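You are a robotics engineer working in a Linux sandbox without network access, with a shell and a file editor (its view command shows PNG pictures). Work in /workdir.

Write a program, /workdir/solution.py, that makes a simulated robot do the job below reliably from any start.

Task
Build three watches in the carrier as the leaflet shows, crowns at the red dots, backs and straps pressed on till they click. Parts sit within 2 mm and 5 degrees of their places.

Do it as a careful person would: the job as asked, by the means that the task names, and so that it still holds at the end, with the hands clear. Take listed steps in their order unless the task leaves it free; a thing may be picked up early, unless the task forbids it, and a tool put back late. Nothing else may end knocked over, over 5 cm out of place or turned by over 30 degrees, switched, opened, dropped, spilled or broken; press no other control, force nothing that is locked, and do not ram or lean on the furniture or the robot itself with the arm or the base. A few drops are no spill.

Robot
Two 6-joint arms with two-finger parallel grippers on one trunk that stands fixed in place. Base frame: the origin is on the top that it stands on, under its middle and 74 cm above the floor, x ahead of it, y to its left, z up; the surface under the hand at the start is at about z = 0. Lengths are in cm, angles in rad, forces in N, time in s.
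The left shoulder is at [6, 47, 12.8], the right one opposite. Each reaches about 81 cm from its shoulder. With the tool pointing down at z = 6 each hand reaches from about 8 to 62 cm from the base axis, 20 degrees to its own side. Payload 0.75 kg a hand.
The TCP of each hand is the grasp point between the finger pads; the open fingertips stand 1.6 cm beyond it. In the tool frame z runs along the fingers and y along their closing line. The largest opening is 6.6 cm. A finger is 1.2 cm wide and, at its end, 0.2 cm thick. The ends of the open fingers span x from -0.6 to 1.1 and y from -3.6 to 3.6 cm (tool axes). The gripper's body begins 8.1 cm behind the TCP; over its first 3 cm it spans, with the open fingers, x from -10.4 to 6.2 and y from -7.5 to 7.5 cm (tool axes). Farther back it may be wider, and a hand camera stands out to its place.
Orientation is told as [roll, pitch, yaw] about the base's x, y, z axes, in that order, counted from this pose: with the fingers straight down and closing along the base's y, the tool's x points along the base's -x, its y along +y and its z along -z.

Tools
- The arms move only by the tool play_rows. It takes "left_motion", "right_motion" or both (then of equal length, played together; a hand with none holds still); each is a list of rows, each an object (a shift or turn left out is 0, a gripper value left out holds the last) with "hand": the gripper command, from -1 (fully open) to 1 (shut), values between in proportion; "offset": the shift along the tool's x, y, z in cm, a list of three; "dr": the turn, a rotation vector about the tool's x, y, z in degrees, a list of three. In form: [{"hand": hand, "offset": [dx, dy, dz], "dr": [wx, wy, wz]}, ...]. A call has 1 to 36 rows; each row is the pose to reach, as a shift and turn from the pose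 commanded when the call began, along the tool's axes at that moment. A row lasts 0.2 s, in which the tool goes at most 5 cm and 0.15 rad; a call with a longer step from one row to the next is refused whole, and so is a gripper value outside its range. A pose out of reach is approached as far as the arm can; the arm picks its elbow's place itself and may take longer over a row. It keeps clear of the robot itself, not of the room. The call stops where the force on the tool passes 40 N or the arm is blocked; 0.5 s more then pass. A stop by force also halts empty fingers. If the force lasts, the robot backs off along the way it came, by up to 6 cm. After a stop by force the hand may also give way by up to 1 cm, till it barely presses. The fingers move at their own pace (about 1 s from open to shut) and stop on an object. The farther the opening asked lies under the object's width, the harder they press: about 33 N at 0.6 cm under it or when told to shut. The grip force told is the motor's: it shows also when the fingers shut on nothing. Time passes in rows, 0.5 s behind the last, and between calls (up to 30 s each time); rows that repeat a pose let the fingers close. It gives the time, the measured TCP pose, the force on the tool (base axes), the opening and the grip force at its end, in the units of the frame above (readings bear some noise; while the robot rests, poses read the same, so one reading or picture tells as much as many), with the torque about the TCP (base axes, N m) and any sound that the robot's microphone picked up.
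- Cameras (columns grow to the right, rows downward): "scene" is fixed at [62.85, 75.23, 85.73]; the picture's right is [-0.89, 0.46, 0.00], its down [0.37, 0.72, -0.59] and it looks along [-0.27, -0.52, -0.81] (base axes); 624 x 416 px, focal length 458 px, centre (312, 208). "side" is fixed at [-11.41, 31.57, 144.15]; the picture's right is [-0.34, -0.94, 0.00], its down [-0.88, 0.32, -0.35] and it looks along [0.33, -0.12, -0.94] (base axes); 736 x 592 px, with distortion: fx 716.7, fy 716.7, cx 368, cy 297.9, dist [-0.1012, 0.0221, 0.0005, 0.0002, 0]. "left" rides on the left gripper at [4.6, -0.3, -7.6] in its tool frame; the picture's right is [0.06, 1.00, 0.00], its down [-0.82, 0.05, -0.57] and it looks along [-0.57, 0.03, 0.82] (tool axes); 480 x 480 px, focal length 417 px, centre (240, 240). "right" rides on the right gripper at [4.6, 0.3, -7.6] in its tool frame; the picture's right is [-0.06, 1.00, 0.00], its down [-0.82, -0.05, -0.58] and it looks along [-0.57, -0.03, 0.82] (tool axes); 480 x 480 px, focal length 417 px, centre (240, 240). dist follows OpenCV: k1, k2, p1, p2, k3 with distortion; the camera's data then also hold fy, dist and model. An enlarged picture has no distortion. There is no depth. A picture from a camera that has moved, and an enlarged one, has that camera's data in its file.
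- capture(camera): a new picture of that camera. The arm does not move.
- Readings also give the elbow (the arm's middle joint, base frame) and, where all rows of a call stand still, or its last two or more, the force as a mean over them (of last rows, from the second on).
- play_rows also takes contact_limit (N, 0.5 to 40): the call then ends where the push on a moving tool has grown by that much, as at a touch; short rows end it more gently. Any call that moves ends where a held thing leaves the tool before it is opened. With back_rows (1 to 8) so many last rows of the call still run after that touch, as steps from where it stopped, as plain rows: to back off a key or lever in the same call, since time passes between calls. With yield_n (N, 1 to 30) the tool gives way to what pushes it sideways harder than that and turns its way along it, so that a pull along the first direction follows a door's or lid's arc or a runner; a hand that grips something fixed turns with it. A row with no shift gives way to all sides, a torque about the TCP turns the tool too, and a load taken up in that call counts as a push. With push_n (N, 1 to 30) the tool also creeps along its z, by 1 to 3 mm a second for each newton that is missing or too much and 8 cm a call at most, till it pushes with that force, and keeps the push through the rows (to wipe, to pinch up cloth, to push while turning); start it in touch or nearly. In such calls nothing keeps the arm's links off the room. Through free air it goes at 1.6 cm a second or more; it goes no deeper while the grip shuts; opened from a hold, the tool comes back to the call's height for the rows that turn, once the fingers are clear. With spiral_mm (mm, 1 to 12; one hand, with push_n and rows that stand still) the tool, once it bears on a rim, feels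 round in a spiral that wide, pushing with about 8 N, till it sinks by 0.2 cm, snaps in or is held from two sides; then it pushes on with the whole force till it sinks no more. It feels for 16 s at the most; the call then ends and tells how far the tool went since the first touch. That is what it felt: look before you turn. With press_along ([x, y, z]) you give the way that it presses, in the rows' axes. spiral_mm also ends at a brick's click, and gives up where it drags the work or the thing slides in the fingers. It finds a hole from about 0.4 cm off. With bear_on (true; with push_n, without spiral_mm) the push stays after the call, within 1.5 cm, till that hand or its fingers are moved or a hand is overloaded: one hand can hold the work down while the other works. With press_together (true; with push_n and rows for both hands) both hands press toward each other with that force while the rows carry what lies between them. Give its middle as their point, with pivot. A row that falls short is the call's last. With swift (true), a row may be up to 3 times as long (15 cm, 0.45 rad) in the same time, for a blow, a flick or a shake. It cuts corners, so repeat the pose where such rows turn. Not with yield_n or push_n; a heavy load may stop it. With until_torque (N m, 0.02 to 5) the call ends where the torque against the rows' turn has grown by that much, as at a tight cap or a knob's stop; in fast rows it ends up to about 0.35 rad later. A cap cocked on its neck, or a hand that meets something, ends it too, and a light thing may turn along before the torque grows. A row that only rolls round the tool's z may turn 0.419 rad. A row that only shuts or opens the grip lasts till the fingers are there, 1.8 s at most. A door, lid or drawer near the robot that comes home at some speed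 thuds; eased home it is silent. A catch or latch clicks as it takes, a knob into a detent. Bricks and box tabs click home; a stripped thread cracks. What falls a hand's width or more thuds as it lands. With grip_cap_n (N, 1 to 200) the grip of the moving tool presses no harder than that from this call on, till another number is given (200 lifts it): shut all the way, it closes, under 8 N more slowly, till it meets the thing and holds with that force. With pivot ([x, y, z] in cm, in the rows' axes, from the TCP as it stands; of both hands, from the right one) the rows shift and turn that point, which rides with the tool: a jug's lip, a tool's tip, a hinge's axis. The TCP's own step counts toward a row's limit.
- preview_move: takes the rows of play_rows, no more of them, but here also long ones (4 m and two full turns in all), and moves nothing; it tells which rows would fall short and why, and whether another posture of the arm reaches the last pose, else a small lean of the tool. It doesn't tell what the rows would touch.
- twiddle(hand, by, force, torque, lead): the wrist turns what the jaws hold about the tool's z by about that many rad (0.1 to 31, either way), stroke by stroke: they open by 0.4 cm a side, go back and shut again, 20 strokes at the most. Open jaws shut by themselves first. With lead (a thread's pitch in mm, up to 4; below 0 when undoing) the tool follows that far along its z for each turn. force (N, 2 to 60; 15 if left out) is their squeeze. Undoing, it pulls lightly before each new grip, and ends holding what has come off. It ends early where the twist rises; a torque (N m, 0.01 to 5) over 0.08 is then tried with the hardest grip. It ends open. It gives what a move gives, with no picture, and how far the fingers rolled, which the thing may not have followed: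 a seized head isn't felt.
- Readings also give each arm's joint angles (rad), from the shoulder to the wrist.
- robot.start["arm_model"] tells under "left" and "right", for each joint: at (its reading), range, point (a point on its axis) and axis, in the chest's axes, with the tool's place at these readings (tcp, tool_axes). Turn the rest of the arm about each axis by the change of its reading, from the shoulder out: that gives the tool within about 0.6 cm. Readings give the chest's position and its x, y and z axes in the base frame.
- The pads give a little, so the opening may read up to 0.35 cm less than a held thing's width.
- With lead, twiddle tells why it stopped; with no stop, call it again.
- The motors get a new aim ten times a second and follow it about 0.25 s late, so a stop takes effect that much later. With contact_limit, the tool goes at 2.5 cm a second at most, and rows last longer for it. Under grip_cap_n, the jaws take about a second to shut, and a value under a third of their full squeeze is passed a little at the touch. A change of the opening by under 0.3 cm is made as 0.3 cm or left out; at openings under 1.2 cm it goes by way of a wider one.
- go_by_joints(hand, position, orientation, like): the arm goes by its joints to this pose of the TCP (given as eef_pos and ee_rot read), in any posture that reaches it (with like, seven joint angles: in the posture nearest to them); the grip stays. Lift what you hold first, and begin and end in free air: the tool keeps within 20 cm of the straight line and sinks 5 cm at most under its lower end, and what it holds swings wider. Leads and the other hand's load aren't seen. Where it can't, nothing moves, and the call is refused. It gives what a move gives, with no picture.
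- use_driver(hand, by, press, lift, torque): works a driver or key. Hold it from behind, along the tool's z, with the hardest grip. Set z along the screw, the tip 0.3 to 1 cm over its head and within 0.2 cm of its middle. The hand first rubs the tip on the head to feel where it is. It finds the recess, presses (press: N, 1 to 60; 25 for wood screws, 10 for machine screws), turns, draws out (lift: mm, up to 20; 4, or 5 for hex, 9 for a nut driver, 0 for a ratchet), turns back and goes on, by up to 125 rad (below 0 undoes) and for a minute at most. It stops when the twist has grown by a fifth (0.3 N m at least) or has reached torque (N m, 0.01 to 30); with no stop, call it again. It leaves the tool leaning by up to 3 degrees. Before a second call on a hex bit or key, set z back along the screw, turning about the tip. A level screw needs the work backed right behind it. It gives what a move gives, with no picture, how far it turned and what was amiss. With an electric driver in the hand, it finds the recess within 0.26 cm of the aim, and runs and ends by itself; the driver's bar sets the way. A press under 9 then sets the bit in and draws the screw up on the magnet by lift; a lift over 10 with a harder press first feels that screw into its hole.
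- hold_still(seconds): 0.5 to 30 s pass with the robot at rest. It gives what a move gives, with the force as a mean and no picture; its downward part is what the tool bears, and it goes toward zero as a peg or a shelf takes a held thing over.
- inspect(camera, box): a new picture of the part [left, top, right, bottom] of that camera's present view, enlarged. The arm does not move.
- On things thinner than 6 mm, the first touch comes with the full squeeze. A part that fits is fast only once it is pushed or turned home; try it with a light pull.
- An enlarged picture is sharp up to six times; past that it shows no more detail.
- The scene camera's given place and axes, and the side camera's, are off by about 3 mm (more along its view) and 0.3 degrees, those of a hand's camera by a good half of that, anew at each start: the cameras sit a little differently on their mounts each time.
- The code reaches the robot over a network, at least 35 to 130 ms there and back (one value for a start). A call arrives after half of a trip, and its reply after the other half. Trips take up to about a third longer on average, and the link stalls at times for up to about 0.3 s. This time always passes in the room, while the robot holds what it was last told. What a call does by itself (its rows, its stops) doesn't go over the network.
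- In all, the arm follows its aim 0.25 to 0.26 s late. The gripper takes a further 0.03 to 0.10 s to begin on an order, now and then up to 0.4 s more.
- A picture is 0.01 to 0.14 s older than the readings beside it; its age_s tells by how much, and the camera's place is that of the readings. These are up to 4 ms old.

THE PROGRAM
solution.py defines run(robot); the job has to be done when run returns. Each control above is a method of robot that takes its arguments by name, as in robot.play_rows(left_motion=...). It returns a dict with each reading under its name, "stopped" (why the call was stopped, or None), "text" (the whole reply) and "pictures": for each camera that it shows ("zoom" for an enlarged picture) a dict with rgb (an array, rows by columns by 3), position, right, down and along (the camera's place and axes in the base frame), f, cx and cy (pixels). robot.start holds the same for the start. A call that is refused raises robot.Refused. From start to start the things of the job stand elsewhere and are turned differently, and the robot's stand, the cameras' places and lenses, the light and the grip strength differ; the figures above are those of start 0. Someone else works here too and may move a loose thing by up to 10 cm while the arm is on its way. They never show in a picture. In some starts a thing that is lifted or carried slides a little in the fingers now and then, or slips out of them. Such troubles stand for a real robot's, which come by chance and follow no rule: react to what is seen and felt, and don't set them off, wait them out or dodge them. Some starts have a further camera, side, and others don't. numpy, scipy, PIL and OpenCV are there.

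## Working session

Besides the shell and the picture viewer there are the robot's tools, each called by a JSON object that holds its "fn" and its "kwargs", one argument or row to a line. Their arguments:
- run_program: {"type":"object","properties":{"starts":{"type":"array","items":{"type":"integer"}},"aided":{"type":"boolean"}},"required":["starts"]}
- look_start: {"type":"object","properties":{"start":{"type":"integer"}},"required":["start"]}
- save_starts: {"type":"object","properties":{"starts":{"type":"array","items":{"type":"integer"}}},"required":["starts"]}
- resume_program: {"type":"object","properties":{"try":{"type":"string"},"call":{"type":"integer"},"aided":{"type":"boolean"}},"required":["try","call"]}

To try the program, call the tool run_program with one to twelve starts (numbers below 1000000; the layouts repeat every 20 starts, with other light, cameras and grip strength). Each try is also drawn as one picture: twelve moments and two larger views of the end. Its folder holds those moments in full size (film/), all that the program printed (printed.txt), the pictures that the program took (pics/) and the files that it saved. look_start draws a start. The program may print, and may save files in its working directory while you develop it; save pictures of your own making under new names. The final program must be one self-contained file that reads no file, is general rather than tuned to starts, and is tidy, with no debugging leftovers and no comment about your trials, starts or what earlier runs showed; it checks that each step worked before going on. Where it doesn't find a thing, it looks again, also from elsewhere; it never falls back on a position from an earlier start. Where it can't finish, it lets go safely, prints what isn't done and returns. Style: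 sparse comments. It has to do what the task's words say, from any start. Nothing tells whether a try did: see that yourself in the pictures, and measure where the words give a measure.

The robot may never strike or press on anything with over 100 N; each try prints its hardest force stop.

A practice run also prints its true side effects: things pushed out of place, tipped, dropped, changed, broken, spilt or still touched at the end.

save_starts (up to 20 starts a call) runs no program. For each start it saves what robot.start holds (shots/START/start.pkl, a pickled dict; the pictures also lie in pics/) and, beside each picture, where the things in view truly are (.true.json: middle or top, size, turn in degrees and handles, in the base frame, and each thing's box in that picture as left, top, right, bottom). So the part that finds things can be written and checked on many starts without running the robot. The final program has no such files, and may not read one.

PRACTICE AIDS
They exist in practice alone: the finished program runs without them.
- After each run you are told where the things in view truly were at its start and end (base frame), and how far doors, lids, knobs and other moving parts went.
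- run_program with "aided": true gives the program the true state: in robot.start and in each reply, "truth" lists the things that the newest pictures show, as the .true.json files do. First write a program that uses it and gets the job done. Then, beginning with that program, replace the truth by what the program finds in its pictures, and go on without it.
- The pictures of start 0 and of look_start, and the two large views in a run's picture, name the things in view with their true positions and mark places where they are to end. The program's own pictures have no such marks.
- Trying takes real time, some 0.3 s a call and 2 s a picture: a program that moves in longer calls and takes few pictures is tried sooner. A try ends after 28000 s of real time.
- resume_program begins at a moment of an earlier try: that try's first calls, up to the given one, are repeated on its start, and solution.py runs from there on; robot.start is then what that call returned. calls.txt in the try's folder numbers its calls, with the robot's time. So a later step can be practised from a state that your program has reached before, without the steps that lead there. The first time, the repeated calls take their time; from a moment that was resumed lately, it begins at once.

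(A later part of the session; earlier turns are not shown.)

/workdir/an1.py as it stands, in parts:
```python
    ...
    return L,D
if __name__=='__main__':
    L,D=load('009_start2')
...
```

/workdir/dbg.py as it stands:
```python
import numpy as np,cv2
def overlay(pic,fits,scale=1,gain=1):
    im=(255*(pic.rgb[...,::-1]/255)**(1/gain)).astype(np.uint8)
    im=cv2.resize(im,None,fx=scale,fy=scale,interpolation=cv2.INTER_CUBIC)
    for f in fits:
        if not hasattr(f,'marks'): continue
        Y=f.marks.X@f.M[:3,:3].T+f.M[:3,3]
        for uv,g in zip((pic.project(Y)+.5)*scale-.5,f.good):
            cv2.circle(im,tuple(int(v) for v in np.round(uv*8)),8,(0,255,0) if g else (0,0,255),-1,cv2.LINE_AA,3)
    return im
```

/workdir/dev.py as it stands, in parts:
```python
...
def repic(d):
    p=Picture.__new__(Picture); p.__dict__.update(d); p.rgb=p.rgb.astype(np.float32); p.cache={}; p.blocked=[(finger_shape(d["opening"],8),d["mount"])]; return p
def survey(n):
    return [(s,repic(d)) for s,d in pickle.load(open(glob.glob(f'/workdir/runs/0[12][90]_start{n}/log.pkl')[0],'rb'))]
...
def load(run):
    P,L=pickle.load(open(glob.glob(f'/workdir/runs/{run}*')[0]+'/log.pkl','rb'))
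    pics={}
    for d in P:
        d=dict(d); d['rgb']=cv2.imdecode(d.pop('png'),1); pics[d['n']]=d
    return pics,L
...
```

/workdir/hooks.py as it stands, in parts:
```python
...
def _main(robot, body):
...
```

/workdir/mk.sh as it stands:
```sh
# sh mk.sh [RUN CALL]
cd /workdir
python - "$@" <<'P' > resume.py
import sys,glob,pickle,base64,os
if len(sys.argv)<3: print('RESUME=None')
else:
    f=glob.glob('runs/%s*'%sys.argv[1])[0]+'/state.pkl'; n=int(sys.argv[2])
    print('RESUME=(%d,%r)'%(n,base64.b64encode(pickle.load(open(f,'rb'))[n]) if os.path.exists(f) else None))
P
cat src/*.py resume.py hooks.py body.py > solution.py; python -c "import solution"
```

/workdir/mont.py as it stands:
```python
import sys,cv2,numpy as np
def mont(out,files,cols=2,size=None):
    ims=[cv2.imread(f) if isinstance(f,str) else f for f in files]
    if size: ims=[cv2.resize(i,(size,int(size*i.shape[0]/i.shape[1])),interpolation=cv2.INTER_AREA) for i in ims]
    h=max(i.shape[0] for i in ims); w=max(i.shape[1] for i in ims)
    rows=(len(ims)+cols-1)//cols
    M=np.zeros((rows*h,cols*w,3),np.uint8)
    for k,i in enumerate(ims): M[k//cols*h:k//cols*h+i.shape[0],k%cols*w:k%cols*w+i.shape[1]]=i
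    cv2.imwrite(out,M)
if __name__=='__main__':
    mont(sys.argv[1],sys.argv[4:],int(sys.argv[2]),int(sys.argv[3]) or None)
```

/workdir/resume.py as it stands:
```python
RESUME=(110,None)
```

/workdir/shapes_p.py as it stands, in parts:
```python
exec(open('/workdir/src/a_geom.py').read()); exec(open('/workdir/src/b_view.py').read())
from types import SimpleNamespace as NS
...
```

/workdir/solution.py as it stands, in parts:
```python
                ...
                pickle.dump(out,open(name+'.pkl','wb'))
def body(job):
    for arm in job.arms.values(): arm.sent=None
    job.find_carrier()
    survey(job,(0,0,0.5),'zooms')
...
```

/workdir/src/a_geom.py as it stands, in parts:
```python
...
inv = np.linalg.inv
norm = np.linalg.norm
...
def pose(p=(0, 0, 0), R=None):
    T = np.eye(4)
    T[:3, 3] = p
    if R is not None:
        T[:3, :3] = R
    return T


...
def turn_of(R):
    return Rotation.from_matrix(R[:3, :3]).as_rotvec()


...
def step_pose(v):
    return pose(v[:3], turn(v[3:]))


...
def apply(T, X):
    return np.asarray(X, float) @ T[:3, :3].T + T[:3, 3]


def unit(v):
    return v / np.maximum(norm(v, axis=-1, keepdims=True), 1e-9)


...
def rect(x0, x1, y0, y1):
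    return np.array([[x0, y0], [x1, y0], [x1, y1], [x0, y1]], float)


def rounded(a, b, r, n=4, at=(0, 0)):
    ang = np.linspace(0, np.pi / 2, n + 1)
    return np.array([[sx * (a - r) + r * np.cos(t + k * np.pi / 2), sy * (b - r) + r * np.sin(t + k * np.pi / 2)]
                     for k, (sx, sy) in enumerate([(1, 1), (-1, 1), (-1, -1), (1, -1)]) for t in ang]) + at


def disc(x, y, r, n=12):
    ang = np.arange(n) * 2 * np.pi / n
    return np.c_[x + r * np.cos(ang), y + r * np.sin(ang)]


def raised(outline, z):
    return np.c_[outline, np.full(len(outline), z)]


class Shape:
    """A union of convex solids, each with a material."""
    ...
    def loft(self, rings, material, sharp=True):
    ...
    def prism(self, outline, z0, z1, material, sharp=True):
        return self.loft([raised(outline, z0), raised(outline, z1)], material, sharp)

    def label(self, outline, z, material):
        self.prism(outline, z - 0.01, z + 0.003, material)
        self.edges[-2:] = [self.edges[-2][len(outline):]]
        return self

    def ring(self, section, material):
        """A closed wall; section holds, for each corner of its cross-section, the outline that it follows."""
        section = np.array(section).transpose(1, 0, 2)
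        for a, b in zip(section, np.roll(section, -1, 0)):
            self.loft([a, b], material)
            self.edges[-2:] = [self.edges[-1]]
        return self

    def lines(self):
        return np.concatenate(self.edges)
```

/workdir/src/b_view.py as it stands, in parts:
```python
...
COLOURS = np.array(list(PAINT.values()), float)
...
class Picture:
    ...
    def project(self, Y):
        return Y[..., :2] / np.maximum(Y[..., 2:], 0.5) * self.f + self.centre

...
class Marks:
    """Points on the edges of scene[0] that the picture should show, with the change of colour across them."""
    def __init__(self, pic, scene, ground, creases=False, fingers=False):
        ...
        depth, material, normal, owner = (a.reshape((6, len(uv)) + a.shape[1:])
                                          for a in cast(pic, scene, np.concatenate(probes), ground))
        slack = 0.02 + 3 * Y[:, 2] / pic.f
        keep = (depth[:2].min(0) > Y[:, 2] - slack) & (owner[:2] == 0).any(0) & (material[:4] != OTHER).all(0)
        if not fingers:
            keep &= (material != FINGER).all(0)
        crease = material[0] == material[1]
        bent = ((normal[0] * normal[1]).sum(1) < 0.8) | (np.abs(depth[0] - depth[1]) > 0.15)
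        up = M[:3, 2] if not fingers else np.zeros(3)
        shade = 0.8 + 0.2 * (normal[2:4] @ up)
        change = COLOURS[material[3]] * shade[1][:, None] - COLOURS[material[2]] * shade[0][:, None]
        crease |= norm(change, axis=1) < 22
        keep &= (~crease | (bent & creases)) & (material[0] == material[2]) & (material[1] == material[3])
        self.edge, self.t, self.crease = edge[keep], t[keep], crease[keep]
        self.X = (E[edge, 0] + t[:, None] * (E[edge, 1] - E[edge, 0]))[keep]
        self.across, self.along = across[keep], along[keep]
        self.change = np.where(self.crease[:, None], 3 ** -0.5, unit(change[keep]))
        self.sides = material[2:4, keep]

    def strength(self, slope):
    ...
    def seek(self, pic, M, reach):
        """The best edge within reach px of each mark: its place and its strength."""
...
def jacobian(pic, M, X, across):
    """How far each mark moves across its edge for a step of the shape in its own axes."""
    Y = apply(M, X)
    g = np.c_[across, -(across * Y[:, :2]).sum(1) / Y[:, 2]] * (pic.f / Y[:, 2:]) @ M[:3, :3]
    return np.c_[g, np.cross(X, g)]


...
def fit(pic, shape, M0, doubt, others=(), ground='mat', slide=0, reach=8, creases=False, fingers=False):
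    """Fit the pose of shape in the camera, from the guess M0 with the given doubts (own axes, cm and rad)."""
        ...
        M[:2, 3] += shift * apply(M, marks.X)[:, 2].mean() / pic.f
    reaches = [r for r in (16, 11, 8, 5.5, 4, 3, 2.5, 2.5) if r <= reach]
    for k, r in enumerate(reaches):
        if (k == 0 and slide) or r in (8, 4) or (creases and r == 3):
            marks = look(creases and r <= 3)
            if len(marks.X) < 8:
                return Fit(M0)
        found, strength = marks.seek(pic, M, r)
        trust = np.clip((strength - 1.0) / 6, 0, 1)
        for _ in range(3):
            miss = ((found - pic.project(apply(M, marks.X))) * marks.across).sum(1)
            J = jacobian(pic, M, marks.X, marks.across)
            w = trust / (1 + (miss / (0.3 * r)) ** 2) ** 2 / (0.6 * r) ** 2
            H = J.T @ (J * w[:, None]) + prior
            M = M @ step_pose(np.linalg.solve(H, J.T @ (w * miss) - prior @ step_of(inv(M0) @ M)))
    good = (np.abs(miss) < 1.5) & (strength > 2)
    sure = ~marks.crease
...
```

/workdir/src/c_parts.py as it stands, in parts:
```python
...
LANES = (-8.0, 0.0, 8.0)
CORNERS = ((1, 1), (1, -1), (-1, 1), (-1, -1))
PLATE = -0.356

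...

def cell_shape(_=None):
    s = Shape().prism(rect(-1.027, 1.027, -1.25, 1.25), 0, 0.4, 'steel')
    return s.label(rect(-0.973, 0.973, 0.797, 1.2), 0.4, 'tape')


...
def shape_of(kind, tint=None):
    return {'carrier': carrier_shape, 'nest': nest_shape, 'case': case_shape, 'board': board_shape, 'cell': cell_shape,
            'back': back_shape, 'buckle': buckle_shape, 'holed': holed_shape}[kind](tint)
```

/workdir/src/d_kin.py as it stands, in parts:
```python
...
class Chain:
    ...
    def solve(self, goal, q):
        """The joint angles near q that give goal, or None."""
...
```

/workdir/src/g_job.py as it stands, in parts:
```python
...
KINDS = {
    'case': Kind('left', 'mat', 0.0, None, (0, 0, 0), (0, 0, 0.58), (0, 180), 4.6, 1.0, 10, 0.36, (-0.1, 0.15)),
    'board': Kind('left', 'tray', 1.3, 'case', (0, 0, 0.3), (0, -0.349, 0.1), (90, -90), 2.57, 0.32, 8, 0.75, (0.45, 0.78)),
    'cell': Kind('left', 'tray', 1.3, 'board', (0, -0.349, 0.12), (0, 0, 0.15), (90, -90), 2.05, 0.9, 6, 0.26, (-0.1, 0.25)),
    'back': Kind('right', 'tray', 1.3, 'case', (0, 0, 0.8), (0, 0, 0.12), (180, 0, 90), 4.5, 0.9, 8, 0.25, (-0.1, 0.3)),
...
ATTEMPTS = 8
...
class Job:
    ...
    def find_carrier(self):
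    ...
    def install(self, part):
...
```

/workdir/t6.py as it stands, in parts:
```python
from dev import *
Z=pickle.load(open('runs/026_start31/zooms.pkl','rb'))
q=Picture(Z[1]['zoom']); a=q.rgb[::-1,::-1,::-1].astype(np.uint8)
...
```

View /workdir/v/a.png

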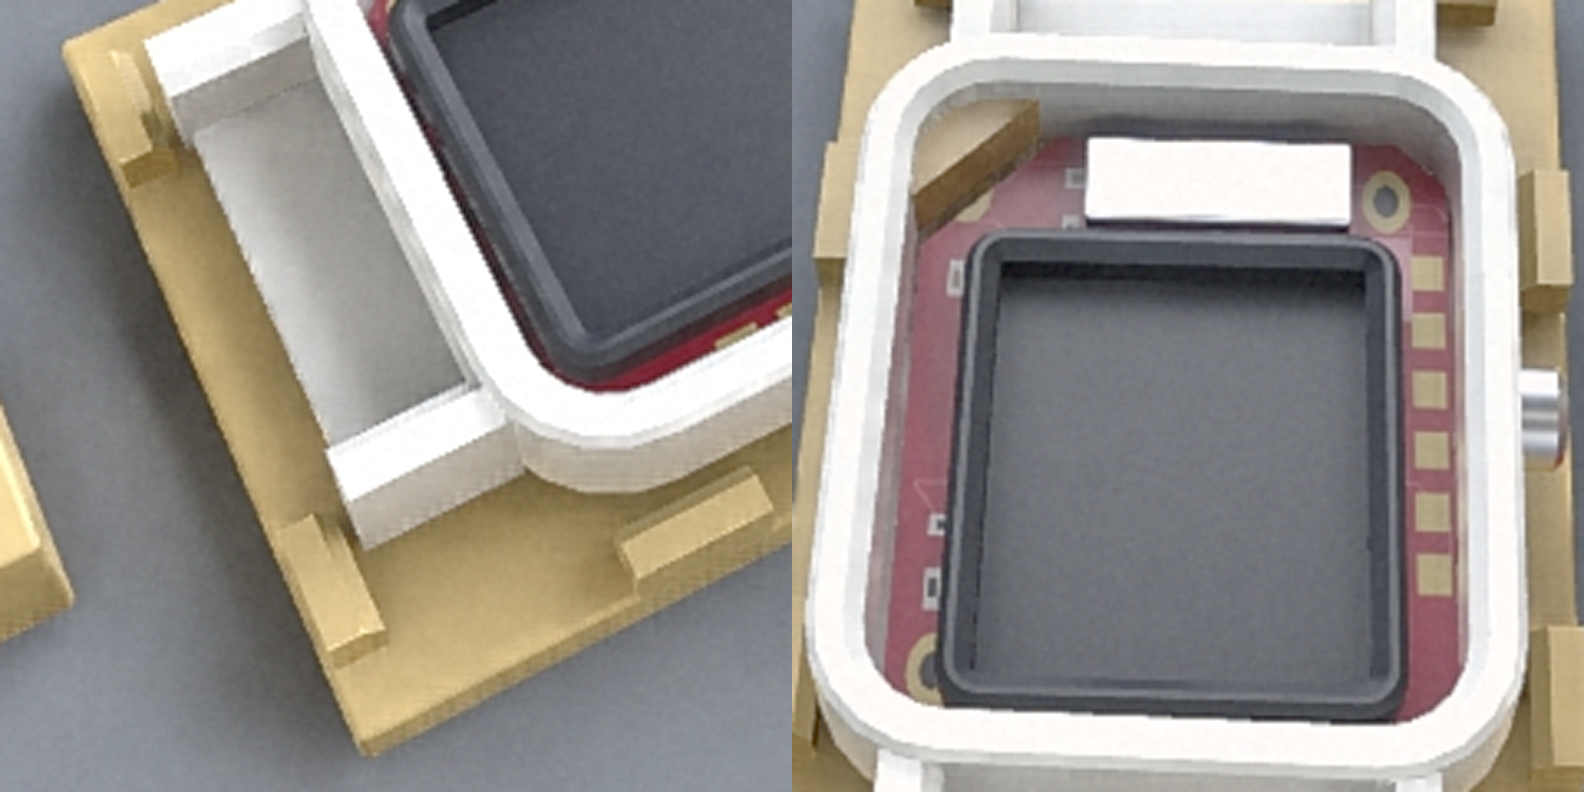

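```bash
cd /workdir && cat > bundle.py <<'E'
from dev import *
from types import SimpleNamespace as NS
def bundle(objs,views,rounds=(5,4,3,2.5,2.5),ground='mat',creases=True):
    """objs: list of dict(build,par,fixed,T or None for the frame); views: list of dict(M, pics=[Picture]) ; M carrier in camera"""
    for o in objs:
        o['keys']=[k for k in o['par'] if k not in o['fixed']]; o.setdefault('x0',dict(o['par']))
    off=0
    for o in objs:
        o['o']=off; off+=len(o['keys'])+(6 if o.get('free',True) else 0)
    N=off+6*len(views)
    for it,reach in enumerate(rounds):
        shapes=[o['build'](NS(**o['par'])) for o in objs]; data=[]
        for vi,v in enumerate(views):
            for pic in v['pics']:
                for oi,o in enumerate(objs):
                    sc=[(s,v['M']@x['T']) for s,x in zip(shapes,objs)]; sc=[sc[oi]]+sc[:oi]+sc[oi+1:]+pic.blocked
                    m=Marks(pic,sc,ground,creases=creases and it>0 and pic.f>600)
                    if len(m.X)<3: continue
                    f,st=m.seek(pic,sc[0][1],reach); k=st>2.5
                    data.append((vi,pic,oi,m.edge[k],m.t[k],m.across[k],f[k]))
        for sub in range(2):
            Es=[o['build'](NS(**o['par'])).lines() for o in objs]
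            dE=[[(o['build'](NS(**{**o['par'],k:o['par'][k]+1e-4})).lines()-E)/1e-4 for k in o['keys']] for o,E in zip(objs,Es)]
            H=np.eye(N)*1e-3; g=np.zeros(N); res={}
            for vi,pic,oi,e,t,ac,f in data:
                o=objs[oi]; M=views[vi]['M']; pt=lambda E:E[e,0]+t[:,None]*(E[e,1]-E[e,0])
                X=pt(Es[oi]); r=((f-pic.project(apply(M@o['T'],X)))*ac).sum(1); Jo=jacobian(pic,M@o['T'],X,ac)
                J=np.zeros((len(r),N)); n=len(o['keys'])
                J[:,off+6*vi:off+6*vi+6]=jacobian(pic,M,apply(o['T'],X),ac)
                if o.get('free',True): J[:,o['o']+n:o['o']+n+6]=Jo
                for j in range(n): J[:,o['o']+j]=(Jo[:,:3]*pt(dE[oi][j])).sum(1)
                w=1/(1+(r/(0.3*reach))**2)**2; H+=J.T@(J*w[:,None]); g+=J.T@(w*r); res.setdefault((oi,pic.f>600),[]).extend(r)
            for o in objs:
                for j,k in enumerate(o['keys']): H[o['o']+j,o['o']+j]+=100; g[o['o']+j]+=100*(o['x0'][k]-o['par'][k])
            d=np.linalg.solve(H,g)
            for o in objs:
                for j,k in enumerate(o['keys']): o['par'][k]+=d[o['o']+j]
                if o.get('free',True): o['T']=o['T']@step_pose(d[o['o']+len(o['keys']):][:6])
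            for vi,v in enumerate(views): v['M']=v['M']@step_pose(d[off+6*vi:][:6])
    sd=np.sqrt(np.diag(inv(H)))
    print({k:(round(float(np.median(np.abs(r))),2),round(float(np.mean(np.abs(r)<1.5)),2)) for k,r in res.items()})
    for o in objs:
        print(o['build'].__name__,np.round(o['T'][:3,3],3),np.round(deg(turn_of(o['T'])),2),' '.join(f"{k}={o['par'][k]:.3f}"+('?' if sd[o['o']+j]>0.01 else '') for j,k in enumerate(o['keys'])))
def views_of(run,name='zooms'):
    Z=pickle.load(open(glob.glob(f'runs/{run}*')[0]+f'/{name}.pkl','rb')); pics,L=load(run); V=[]
    for z in Z:
        p=repic(pics[z['n']]); q=Picture(z['zoom']); q.blocked=p.blocked; V.append(dict(M=z['M'],pics=[p,q]))
    return V
def show(objs,v,k,S=2,ground='mat',gain=4):
    pic=v['pics'][k]; im=overlay(pic,[],S,1.3); shapes=[o['build'](NS(**o['par'])) for o in objs]
    for oi in range(len(objs)):
        sc=[(s,v['M']@x['T']) for s,x in zip(shapes,objs)]; sc=[sc[oi]]+sc[:oi]+sc[oi+1:]+pic.blocked
        m=Marks(pic,sc,ground,creases=k>0)
        if len(m.X)<3: continue
        f,st=m.seek(pic,sc[0][1],3)
        for a,b,s in zip(pic.project(apply(sc[0][1],m.X)),f,st):
            A=tuple(int(x) for x in np.round(((a+.5)*S-.5)*8)); B=tuple(int(x) for x in np.round(((a+(b-a)*gain+.5)*S-.5)*8))
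            cv2.line(im,A,B,(255,0,0) if s<2 else (0,255,0) if norm(a-b)<1 else (0,0,255),1,cv2.LINE_AA,3)
    return im[::-1,::-1]
def carrier(p):
    s=Shape().prism(rect(-p.px,p.px,p.py0,p.py1),p.P-p.th,p.P,'plate')
    for x,tint in zip(LANES,('black','white','pink')):
        s.prism(rect(x-p.a,x+p.a,-p.b,p.b),p.nb,0,'gold')
        s.label(rect(x-p.la,x+p.la,-p.lb,p.lb),0,tint).label(disc(x+p.dx,0,p.dr),p.P,'dot')
        for y in (p.r0,p.r1,p.r2,p.r3): s.prism(rect(x-p.ra,x+p.ra,y-p.rb,y+p.rb),p.P,p.rh,'gold')
        for k in CORNERS:
            s.loft([raised(rect(p.si+c,p.so,p.s0,p.s1)*k+[x,0],z) for c,z in((0,0),(0,p.hc),(p.c,p.h))],'gold')
            s.loft([raised(rect(p.e0,p.e1,p.ei+c,p.eo)*k+[x,0],z) for c,z in((0,0),(0,p.hc),(p.c,p.h))],'gold')
        s.label(rect(x-p.ta,x+p.ta,p.t0,p.t1),p.P,tint)
    return s
Pcarrier=dict(px=12.53,py0=-12.6,py1=14.7,P=-.356,th=1.02,a=2.295,b=3.55,nb=-.2,la=1.405,lb=1.205,dx=2.895,dr=.322,r0=5.53,r1=11.73,r2=-4.93,r3=-8.03,ra=.795,rb=.3,rh=.627,
  si=2.0,so=2.305,s0=1.1,s1=1.9,e0=1.2,e1=1.9,ei=3.2,eo=3.505,hc=.25,h=.36,c=.08,ta=1.41,t0=12.98,t1=14.6)
def case(p,tint='white'):
    def wall(inset,z): return raised(rounded(p.a-inset,p.b-inset,p.r-inset),z)
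    s=Shape().ring([wall(0,p.z0),wall(0,p.z1),wall(p.c0,p.H),wall(p.c1,p.H),wall(p.w,p.z2),wall(p.w,p.z0)],tint)
    s.prism(rounded(1.85,2.2,.7),.22,.295,tint,False)
    for k in CORNERS: s.prism(rect(p.l0,p.l1,2.15,p.L)*k,p.lz,p.lh,tint)
    for k in CORNERS[:2]: s.prism(rect(-1.15,1.15,2.2,p.F)*k,.16,p.fz,tint)
    s.loft([np.c_[np.full(12,x),disc(0,.635,.3)] for x in (1.93,2.17)],'other',False)
    return s.prism(np.array([[-1.7,p.k0],[p.k1,2.05],[-1.55,1.9]]),.29,p.kh,'gold')
Pcase=dict(a=1.95,b=2.3,r=.8,z0=.21,z1=.99,c0=.04,H=1.05,c1=.21,w=.315,z2=.9,l0=1.135,l1=1.488,L=3.15,lz=.14,lh=.95,F=3.1,fz=.325,k0=1.206,k1=-.856,kh=.745)
def board(p):
    def wall(inset,z): return raised(rounded(p.fa-inset,p.fb-inset,max(p.r-inset,.02),2,(0,p.fy)),z)
    a,b,c,k=p.a,p.b,p.c,p.k
    s=Shape().prism(np.array([[a,c-b],[a,b-c],[a-c,b],[k-a,b],[-a,b-k],[-a,c-b],[c-a,-b],[a-c,-b]]),0,.1,'pcb')
    s.ring([wall(0,.1),wall(0,p.h0),wall(p.c0,p.h),wall(p.c1,p.h),wall(p.w,p.h1),wall(p.w,.1)],'black')
    s.prism(rect(-1.15,1.15,-1.7,1.0),.1,p.fl,'black',False)
    for i in range(6): s.label(rect(p.g0,p.g1,p.gy-p.gb,p.gy+p.gb)+[0,p.gp*i],.1,'gold')
    s.label(disc(p.hx,p.hy,p.hr),.1,'gold')
    return s.prism(rect(p.x0,p.x1,p.y0,p.y1),.1,p.ch,'steel')
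Pboard=dict(fa=1.285,fb=1.482,r=.225,fy=-.349,a=1.588,b=1.93,c=.298,k=.797,h0=.34,c0=.03,h=.375,c1=.088,w=.19,h1=.27,fl=.12,g0=1.34,g1=1.54,gy=-1.02,gb=.11,gp=.4,hx=1.24,hy=1.47,hr=.18,x0=-.586,x1=.997,y0=1.236,y1=1.785,ch=.3)
if __name__=='__main__':
    V=views_of('026_start31')
    objs=[dict(build=carrier,par=dict(Pcarrier),fixed=['th'],T=np.eye(4),free=False),dict(build=case,par=dict(Pcase),fixed=['H'],T=pose((0,0,0))),
          dict(build=board,par=dict(Pboard),fixed=['a','b','c','k','fy','y0'],T=pose((0,0,.33)))]
    bundle(objs,V,(6,5,4,3)); bundle(objs,V,(4,3,2.5,2.5))
    pickle.dump(([(o['par'],o['T']) for o in objs],[v['M'] for v in V]),open('b1.pkl','wb'))
    mont('v/a.png',[show(objs,V[0],0),show(objs,V[1],1)],2)
E
time python bundle.py
```

```text
{(0, False): (0.19, 0.89), (1, False): (0.19, 0.97), (2, False): (0.39, 0.83), (0, True): (0.18, 0.95), (1, True): (0.17, 0.85), (2, True): (0.39, 0.82)}
carrier [0. 0. 0.] [0. 0. 0.] px=12.474 py0=-12.537? py1=14.778? P=-0.361 a=2.299 b=3.554 nb=-0.000 la=1.391 lb=1.196 dx=2.901 dr=0.325 r0=5.536 r1=11.745? r2=-4.924 r3=-8.023 ra=0.794 rb=0.296 rh=0.641 si=1.994 so=2.308 s0=1.095 s1=1.903 e0=1.193 e1=1.903 ei=3.195 eo=3.507 hc=0.273 h=0.375 c=0.101 ta=1.421 t0=12.970? t1=14.631?
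case [-0.05   0.039  0.034] [-0.03 -0.02 -0.  ] a=1.954 b=2.301 r=0.794 z0=0.278 z1=0.991 c0=0.039 c1=0.211 w=0.312 z2=0.938 l0=1.167 l1=1.488 L=3.159 lz=0.137 lh=0.934 F=3.105 fz=0.323 k0=1.159? k1=-0.840? kh=0.793?
board [-0.039  0.031  0.358] [0.42 0.11 0.84] fa=1.303 fb=1.543 r=0.306 h0=0.347 c0=0.080 h=0.480 c1=0.079 w=0.190? h1=0.270? fl=0.120? g0=1.374 g1=1.542? gy=-0.903 gb=0.120 gp=0.390 hx=1.237 hy=1.488 hr=0.154 x0=-0.594 x1=1.000 y1=1.798 ch=0.311
{(0, False): (0.19, 0.89), (1, False): (0.18, 0.97), (2, False): (0.33, 0.81), (0, True): (0.17, 0.96), (1, True): (0.14, 0.88), (2, True): (0.58, 0.84)}
carrier [0. 0. 0.] [0. 0. 0.] px=12.475 py0=-12.550? py1=14.790? P=-0.363 a=2.299 b=3.555 nb=0.000 la=1.390 lb=1.197 dx=2.901 dr=0.325 r0=5.537 r1=11.754? r2=-4.929 r3=-8.026 ra=0.794 rb=0.295 rh=0.642 si=1.994 so=2.308 s0=1.095 s1=1.904 e0=1.193 e1=1.904 ei=3.196 eo=3.508 hc=0.272 h=0.374 c=0.101 ta=1.421 t0=12.982? t1=14.638?
case [-0.05   0.038  0.029] [-0.03 -0.01 -0.  ] a=1.955 b=2.302 r=0.795 z0=0.287 z1=0.995 c0=0.038 c1=0.209 w=0.312 z2=0.943 l0=1.182 l1=1.487 L=3.161 lz=0.141 lh=0.945 F=3.106 fz=0.328 k0=1.212? k1=-0.866? kh=0.751
board [-0.039  0.04   0.354] [0.52 0.17 0.84] fa=1.302 fb=1.544 r=0.314 h0=0.359 c0=0.081 h=0.487 c1=0.081 w=0.194 h1=0.088 fl=0.120? g0=1.375 g1=1.540? gy=-0.912 gb=0.121 gp=0.390 hx=1.238 hy=1.480 hr=0.154 x0=-0.596 x1=1.001 y1=1.788 ch=0.319
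real	0m14.493s
user	0m17.008s
sys	0m0.132s
```

View /workdir/v/a.png

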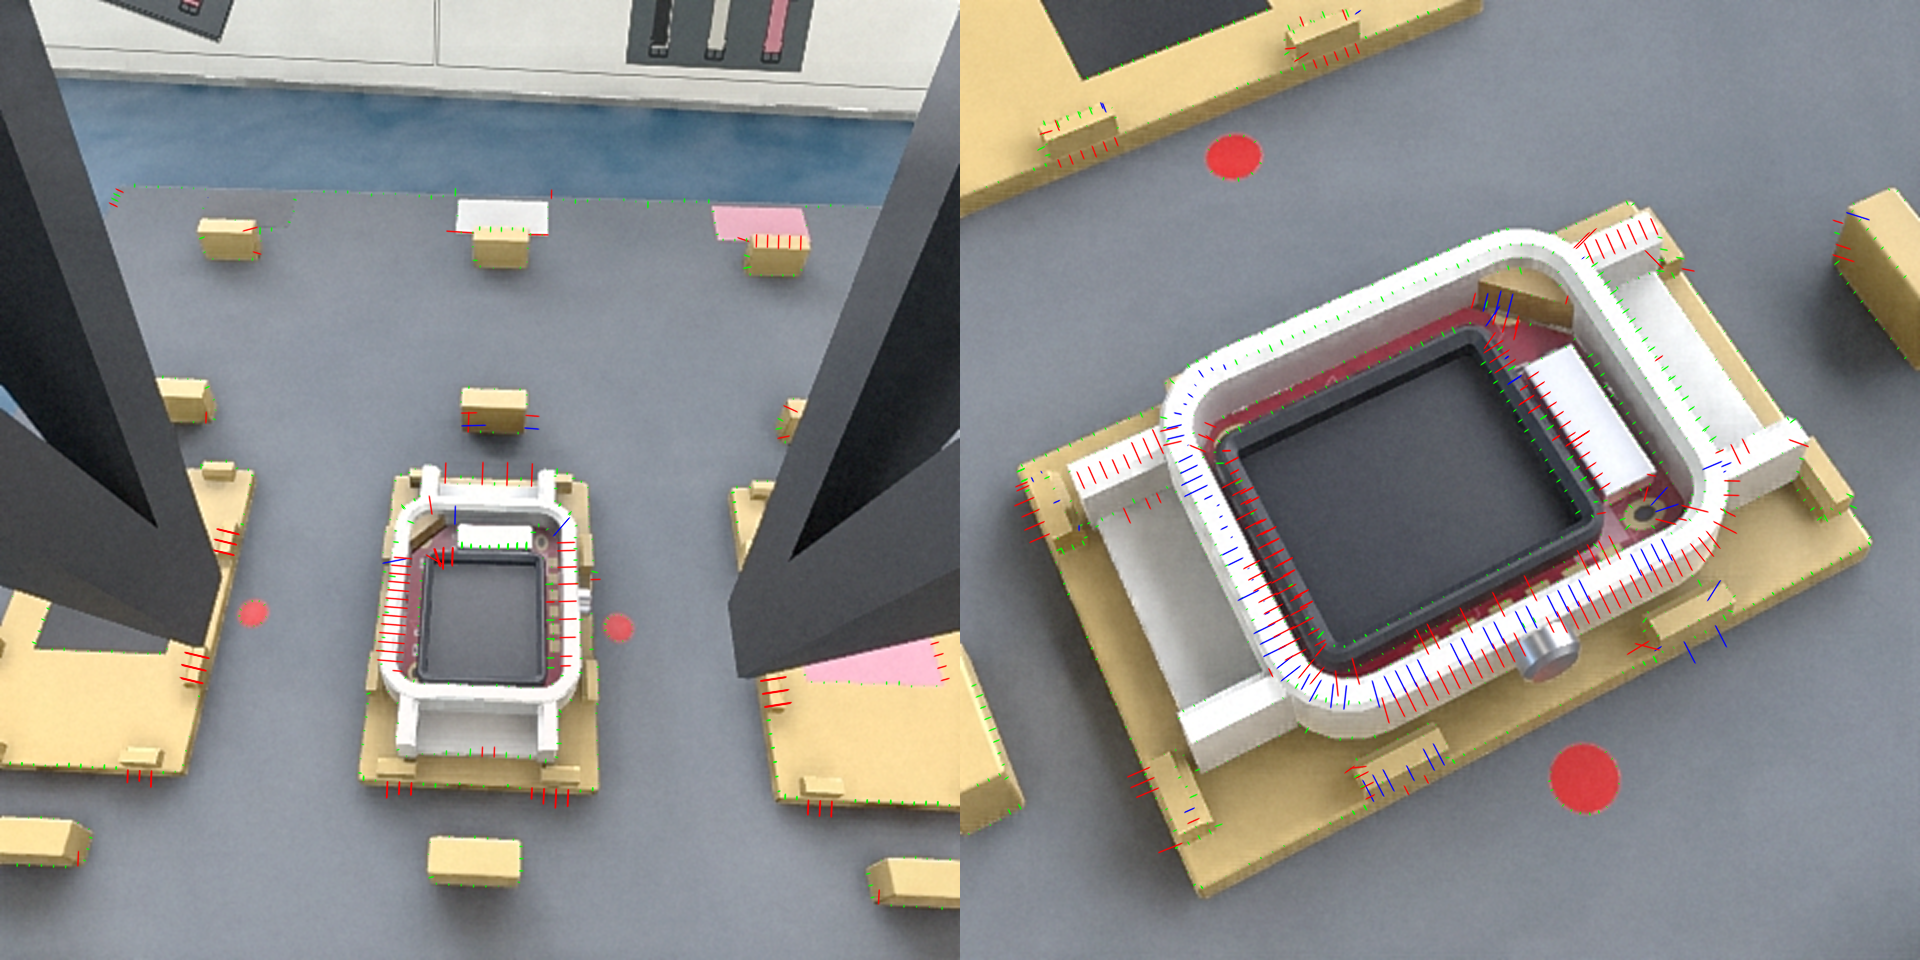

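```bash
cd /workdir && python - <<'E'
s=open('src/b_view.py').read()
old=s[s.index("        up = M[:3, 2] if not fingers"):s.index("        keep &= (~crease")]
new='''        colours = COLOURS[material[2:4]]
        change = colours[1] - colours[0]
        crease |= norm(change, axis=1) < 22
        # The light on a steep face is unknown, so there only the change of hue counts.
        steep = normal[2:4] @ M[:3, 2] < 0.7
        own = unit(np.where(steep[0][:, None], colours[0], colours[1]))
        hue = change - own * (change * own).sum(1, keepdims=True)
        change = np.where((steep.any(0) & (norm(hue, axis=1) > 30) & (not fingers))[:, None], hue, change)
'''
s=s.replace(old,new)
open('src/b_view.py','w').write(s)
s=open('bundle.py').read()
s=s.replace("nb=-.2,","nb=-.36,").replace("fa=1.285,fb=1.482,r=.225","fa=1.29,fb=1.5,r=.25").replace("h0=.34,c0=.03,h=.375,c1=.088,w=.19,h1=.27","h0=.38,c0=.03,h=.42,c1=.088,w=.19,h1=.3").replace("gy=-1.02","gy=-.91").replace("gp=.4,","gp=.39,").replace("g0=1.34","g0=1.37")
open('bundle.py','w').write(s)
E
python bundle.py
```

```text
{(0, False): (0.19, 0.97), (1, False): (0.22, 0.97), (2, False): (0.31, 0.87), (0, True): (0.19, 0.96), (1, True): (0.19, 0.86), (2, True): (0.25, 0.87)}
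carrier [0. 0. 0.] [0. 0. 0.] px=12.480 py0=-12.590? py1=14.814? P=-0.379 a=2.296 b=3.557 nb=-0.359 la=1.391 lb=1.196 dx=2.900 dr=0.326 r0=5.542 r1=11.732? r2=-4.922 r3=-8.008 ra=0.793 rb=0.306 rh=0.648 si=2.000 so=2.307 s0=1.096 s1=1.903 e0=1.193 e1=1.902 ei=3.200 eo=3.508 hc=0.251? h=0.376 c=0.097 ta=1.420 t0=13.001? t1=14.665?
case [-0.05   0.038  0.035] [-0.07 -0.01  0.  ] a=1.953 b=2.302 r=0.795 z0=0.259 z1=0.992 c0=0.036 c1=0.210 w=0.313 z2=0.944 l0=1.174 l1=1.487 L=3.162 lz=0.117 lh=0.938 F=3.108 fz=0.323 k0=1.222? k1=-0.868 kh=0.742
board [-0.037  0.029  0.362] [0.03 0.22 0.82] fa=1.297 fb=1.503 r=0.248 h0=0.343 c0=0.134? h=0.560? c1=0.042 w=0.203 h1=0.300? fl=0.120? g0=1.372 g1=1.563 gy=-0.902 gb=0.121 gp=0.390 hx=1.234 hy=1.491 hr=0.155 x0=-0.518 x1=0.997 y1=1.799 ch=0.324
{(0, False): (0.19, 0.98), (1, False): (0.21, 0.97), (2, False): (0.31, 0.87), (0, True): (0.17, 0.96), (1, True): (0.17, 0.88), (2, True): (0.21, 0.91)}
carrier [0. 0. 0.] [0. 0. 0.] px=12.479 py0=-12.583? py1=14.801? P=-0.376 a=2.297 b=3.557 nb=-0.357 la=1.390 lb=1.196 dx=2.901 dr=0.326 r0=5.536 r1=11.728? r2=-4.920 r3=-8.009 ra=0.793 rb=0.305 rh=0.649 si=1.996 so=2.307 s0=1.095 s1=1.904 e0=1.193 e1=1.903 ei=3.196 eo=3.506 hc=0.276 h=0.378 c=0.100 ta=1.421 t0=12.993? t1=14.645?
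case [-0.049  0.038  0.04 ] [-0.04 -0.02  0.  ] a=1.954 b=2.303 r=0.795 z0=0.267 z1=0.988 c0=0.042 c1=0.211 w=0.314 z2=0.941 l0=1.182 l1=1.487 L=3.161 lz=0.112 lh=0.938 F=3.107 fz=0.321 k0=1.219? k1=-0.868 kh=0.740
board [-0.037  0.027  0.364] [-0.13  0.13  0.82] fa=1.298 fb=1.502 r=0.244 h0=0.325 c0=0.045? h=0.418? c1=0.026? w=0.205 h1=0.296 fl=0.120? g0=1.373 g1=1.557 gy=-0.899 gb=0.121 gp=0.390 hx=1.234 hy=1.491 hr=0.153 x0=-0.513 x1=0.998 y1=1.802 ch=0.330
```

View /workdir/v/a.png

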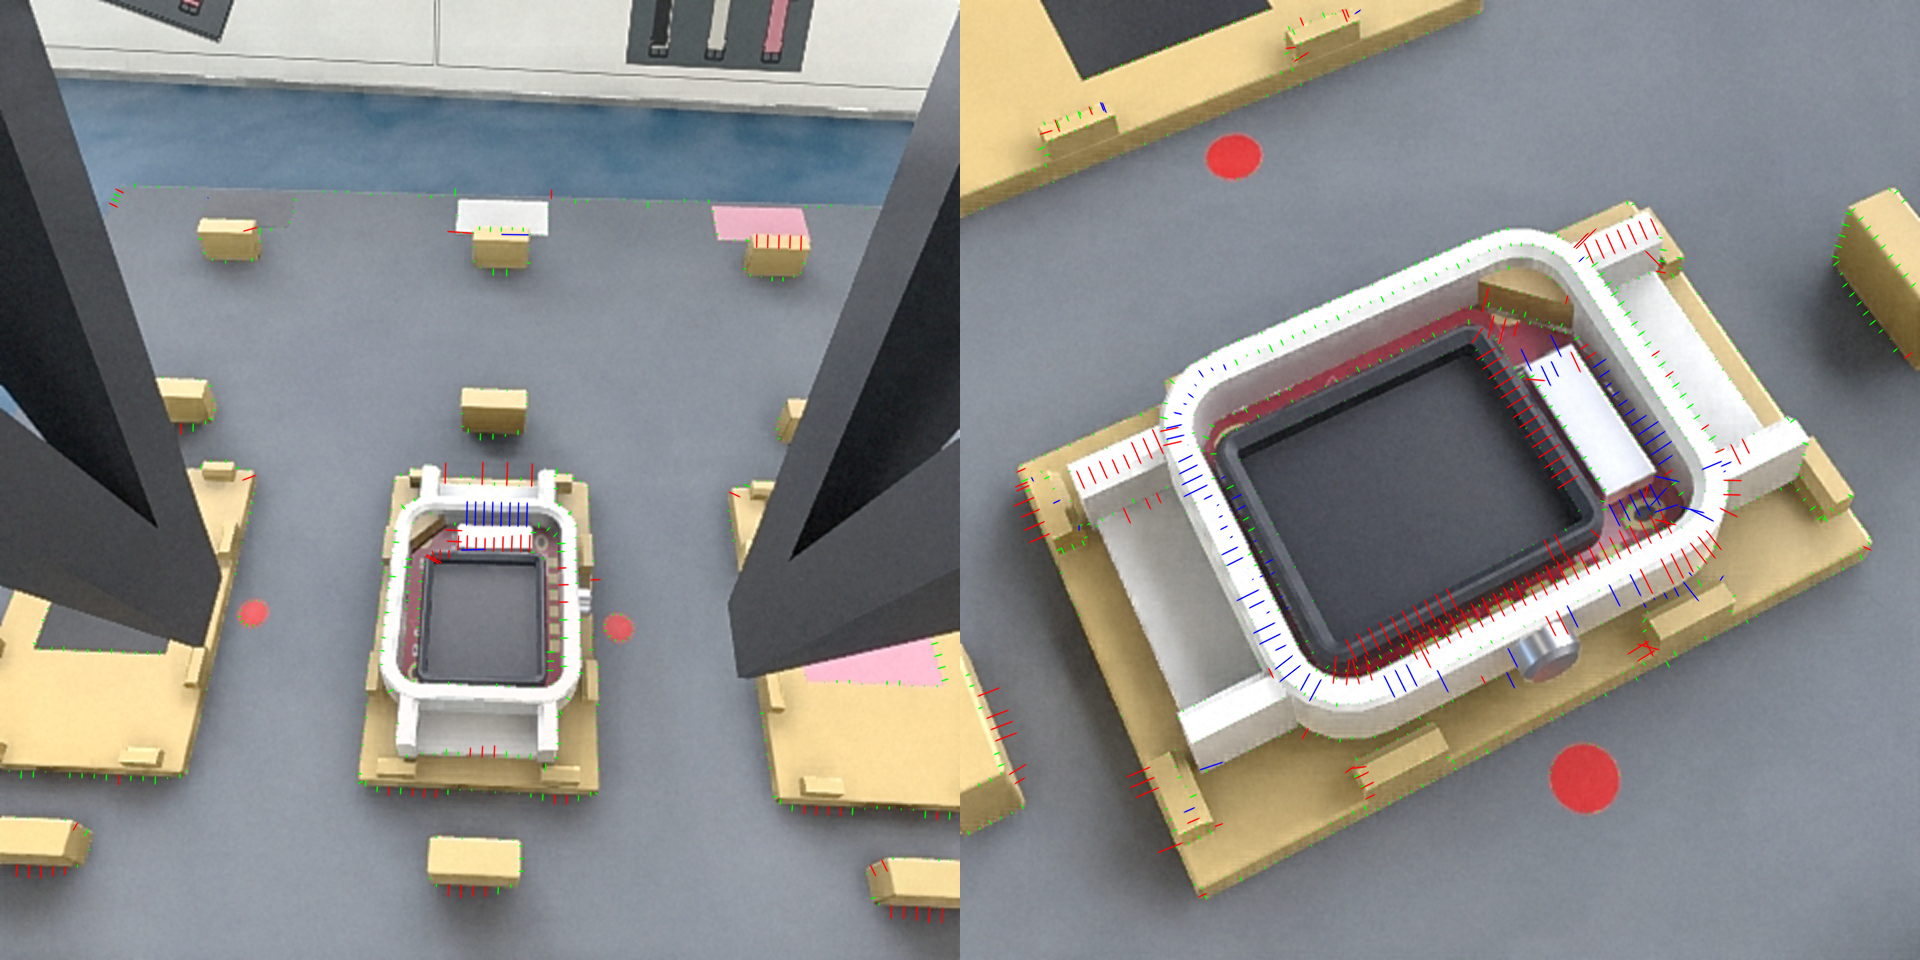

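```bash
cd /workdir && python - <<'E'
s=open('src/b_view.py').read()
s=s.replace("""        change = np.where((steep.any(0) & (norm(hue, axis=1) > 30) & (not fingers))[:, None], hue, change)
""","""        by_hue = steep.any(0) & (norm(hue, axis=1) > 30) & (not fingers)
        change = np.where(by_hue[:, None], hue, change)
""")
s=s.replace("""        self.sides = material[2:4, keep]
""","""        self.weight = np.where(by_hue[keep], 0.4, 1.0)
""")
s=s.replace("trust = np.clip((strength - 1.0) / 6, 0, 1)","trust = np.clip((strength - 1.0) / 6, 0, 1) * marks.weight")
open('src/b_view.py','w').write(s)
s=open('src/c_parts.py').read()
a=s.index("PLATE = -0.356"); b=s.index("def cell_shape")
s=s[:a]+'''PLATE = -0.37


def nest_shape(tint, x=0.0, s=None):
    s = (s or Shape()).prism(rect(x - 2.297, x + 2.297, -3.555, 3.555), PLATE, 0, 'gold')
    s.label(rect(x - 1.39, x + 1.39, -1.196, 1.196), 0, tint).label(disc(x + 2.9, 0, 0.326), PLATE, 'dot')
    for y in (5.536, -4.925, -8.015):
        s.prism(rect(x - 0.794, x + 0.794, y - 0.3, y + 0.3), PLATE, 0.645, 'gold')
    for k in CORNERS:
        s.prism(rect(2.08, 2.305, 1.095, 1.905) * k + [x, 0], 0, 0.375, 'gold')
        s.prism(rect(1.195, 1.905, 3.28, 3.507) * k + [x, 0], 0, 0.375, 'gold')
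    return s


def carrier_shape(tints):
    s = Shape().prism(rect(-12.48, 12.48, -12.58, 14.8), PLATE - 1.02, PLATE, 'plate')
    for x, tint in zip(LANES, tints):
        nest_shape(tint, x, s).prism(rect(x - 0.794, x + 0.794, 11.435, 12.035), PLATE, 0.645, 'gold')
        s.label(rect(x - 1.42, x + 1.42, 12.99, 14.64), PLATE, tint)
    return s


def case_shape(tint):
    def wall(inset, z):
        return raised(rounded(1.953 - inset, 2.302 - inset, 0.795 - inset), z)
    s = Shape().ring([wall(0, 0.24), wall(0, 0.99), wall(0.04, 1.05), wall(0.21, 1.05), wall(0.314, 0.94),
                      wall(0.314, 0.24)], tint)
    s.prism(rounded(1.85, 2.2, 0.7), 0.25, 0.295, tint, False)
    s.label(rect(-1.293, 1.293, -1.645, 1.645), 0.295, 'screen').label(rect(-0.3, 0.897, -1.248, -0.35), 0.3, 'flex')
    for k in CORNERS:
        s.prism(rect(1.16, 1.488, 2.15, 3.158) * k, 0.13, 0.94, tint)
    for k in CORNERS[:2]:
        s.prism(rect(-1.17, 1.17, 2.2, 3.105) * k, 0.16, 0.323, tint)
    s.loft([np.c_[np.full(12, x), disc(0, 0.635, 0.3)] for x in (1.93, 2.17)], 'other', False)
    return s.prism(np.array([[-1.7, 1.215], [-0.865, 2.05], [-1.55, 1.9]]), 0.29, 0.745, 'gold')


def board_shape(_=None):
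    def wall(inset, z):
        return raised(rounded(1.3 - inset, 1.5 - inset, 0.25 - inset, 2, (0, -0.35)), z)
    a, b, c, k = 1.588, 1.93, 0.298, 0.797
    outline = [[a, c - b], [a, b - c], [a - c, b], [k - a, b], [-a, b - k], [-a, c - b], [c - a, -b], [a - c, -b]]
    s = Shape().prism(np.array(outline), 0, 0.1, 'pcb')
    s.ring([wall(0, 0.1), wall(0, 0.36), wall(0.045, 0.42), wall(0.1, 0.42), wall(0.2, 0.3), wall(0.2, 0.1)], 'black')
    s.prism(rect(-1.2, 1.2, -1.75, 1.05), 0.1, 0.12, 'black', False)
    for y in -0.9 + 0.39 * np.arange(6):
        s.label(rect(1.372, 1.56, y - 0.12, y + 0.12), 0.1, 'gold')
    plug = rect(-0.595, 1.0, 1.24, 1.795)
    return s.prism(plug, 0.1, 0.315, 'black', False).label(plug, 0.315, 'steel')


'''+s[b:]
open('src/c_parts.py','w').write(s)
E
cat > t7.py <<'E'
from bundle import *
import bundle
V=views_of('026_start31'); PT,Ms=pickle.load(open('b1.pkl','rb'))
car=shape_of('carrier',('black','white','pink')); cs=shape_of('case','white'); bs=shape_of('board')
Tc,Tb=PT[1][1],PT[2][1]
for v,M in zip(V,Ms):
    p=v['pics'][0]
    f=fit(p,car,M,[1,1,1,.03,.03,.03],[(cs,M@Tc),(bs,M@Tb)]+p.blocked,slide=8,reach=5.5)
    g=fit(p,cs,M@Tc,[.2,.2,.2,.05,.05,.05],[(car,M),(bs,M@Tb)]+p.blocked,'plate',8,5.5)
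    h=fit(p,bs,M@Tb,[.2,.2,.2,.05,.05,.05],[(car,M),(cs,M@Tc)]+p.blocked,'plate',8,5.5)
    s=lambda T:'%s %s'%(np.round(T[:3,3],2),np.round(deg(turn_of(T)),1))
    print('%.2f'%f.share,s(inv(M)@f.M),'| %.2f'%g.share,s(inv(Tc)@inv(M)@g.M),'| %.2f'%h.share,s(inv(Tb)@inv(M)@h.M))
E
python t7.py
```

```text
0.95 [ 0.01 -0.    0.02] [-0.1  0.  -0. ] | 0.93 [ 0.01  0.02 -0.01] [0.1 0.2 0.1] | 0.90 [ 0.01 -0.04  0.09] [ 0.1 -0.   0.1]
0.97 [0.   0.   0.01] [-0.  -0.1 -0. ] | 0.94 [ 0.01 -0.01  0.03] [ 0.1 -0.  -0.1] | 0.97 [-0.01  0.02 -0.03] [ 0.3 -0.3  0.3]
0.97 [0. 0. 0.] [-0.1 -0.  -0. ] | 0.96 [-0.01 -0.    0.03] [-0.   0.  -0.1] | 0.94 [ 0.02  0.01 -0.04] [ 0.5  0.3 -0.1]
0.96 [0.   0.01 0.01] [0. 0. 0.] | 1.00 [-0.01  0.02  0.06] [ 0.1 -0.2  0.1] | 1.00 [ 0.01 -0.   -0.01] [0.2 0.4 0.1]
0.94 [-0.   -0.    0.01] [ 0.1 -0.   0. ] | 1.00 [-0.    0.    0.01] [-0.2  0.2 -0. ] | 0.99 [-0.    0.    0.02] [0.1 0.5 0. ]
0.96 [-0.    0.    0.01] [-0.1  0.   0. ] | 0.87 [-0.01  0.02  0.  ] [0.2 0.2 0. ] | 0.86 [-0.01 -0.05  0.09] [-0.2  0.1  0. ]
0.98 [-0.    0.01  0.01] [-0.  -0.1 -0. ] | 0.96 [ 0.01 -0.    0.03] [-0.1  0.   0. ] | 0.96 [-0.02  0.01 -0.02] [ 0.1 -0.7  0. ]
0.96 [0.   0.   0.01] [-0.  0.  0.] | 0.94 [-0.02 -0.01  0.05] [0.1 0.2 0.1] | 0.89 [ 0.01  0.01 -0.04] [0.6 0.2 0.1]
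0.96 [0.   0.01 0.01] [-0.  -0.1  0. ] | 0.97 [0.03 0.01 0.04] [ 0.2 -0.1 -0.1] | 0.93 [ 0.03 -0.    0.02] [0.3 0.  0.2]
0.92 [-0.   -0.01  0.01] [ 0.1 -0.   0. ] | 0.99 [-0.01  0.01  0.05] [-0.1  0.  -0. ] | 0.97 [-0.01 -0.01  0.02] [-0.   0.2  0. ]
```

```bash
cd /workdir && python - <<'E'
s=open('src/g_job.py').read()
s=s.replace("None, (0, 0, 0), (0, 0, 0.58)","None, (0, 0, 0.035), (0, 0, 0.58)")
s=s.replace("(0, 0, 0.3), (0, -0.349, 0.1), (90, -90), 2.57,","(0, 0, 0.325), (0, -0.35, 0.12), (90, -90), 2.6,")
s=s.replace("(0, -0.349, 0.12), (0, 0, 0.15)","(0, -0.35, 0.12), (0, 0, 0.15)")
open('src/g_job.py','w').write(s)
s=open('body.py').read()
open('survey.py','w').write(s[s.index('def survey'):s.index('def body')])
E
cat > body.py <<'E'
VERBOSE=True; ATTEMPTS=1; SHOTS=25
def body(job):
    job.find_carrier()
    for part in job.parts:
        if part.lane==0 and not part.done:
            job.install(part)
            if not part.done: break
def run(robot): _main(robot, body)
E
sed -i 's/resume.py hooks.py body.py/resume.py hooks.py survey.py body.py/' mk.sh; sh mk.sh
```

```text
(no output)
```

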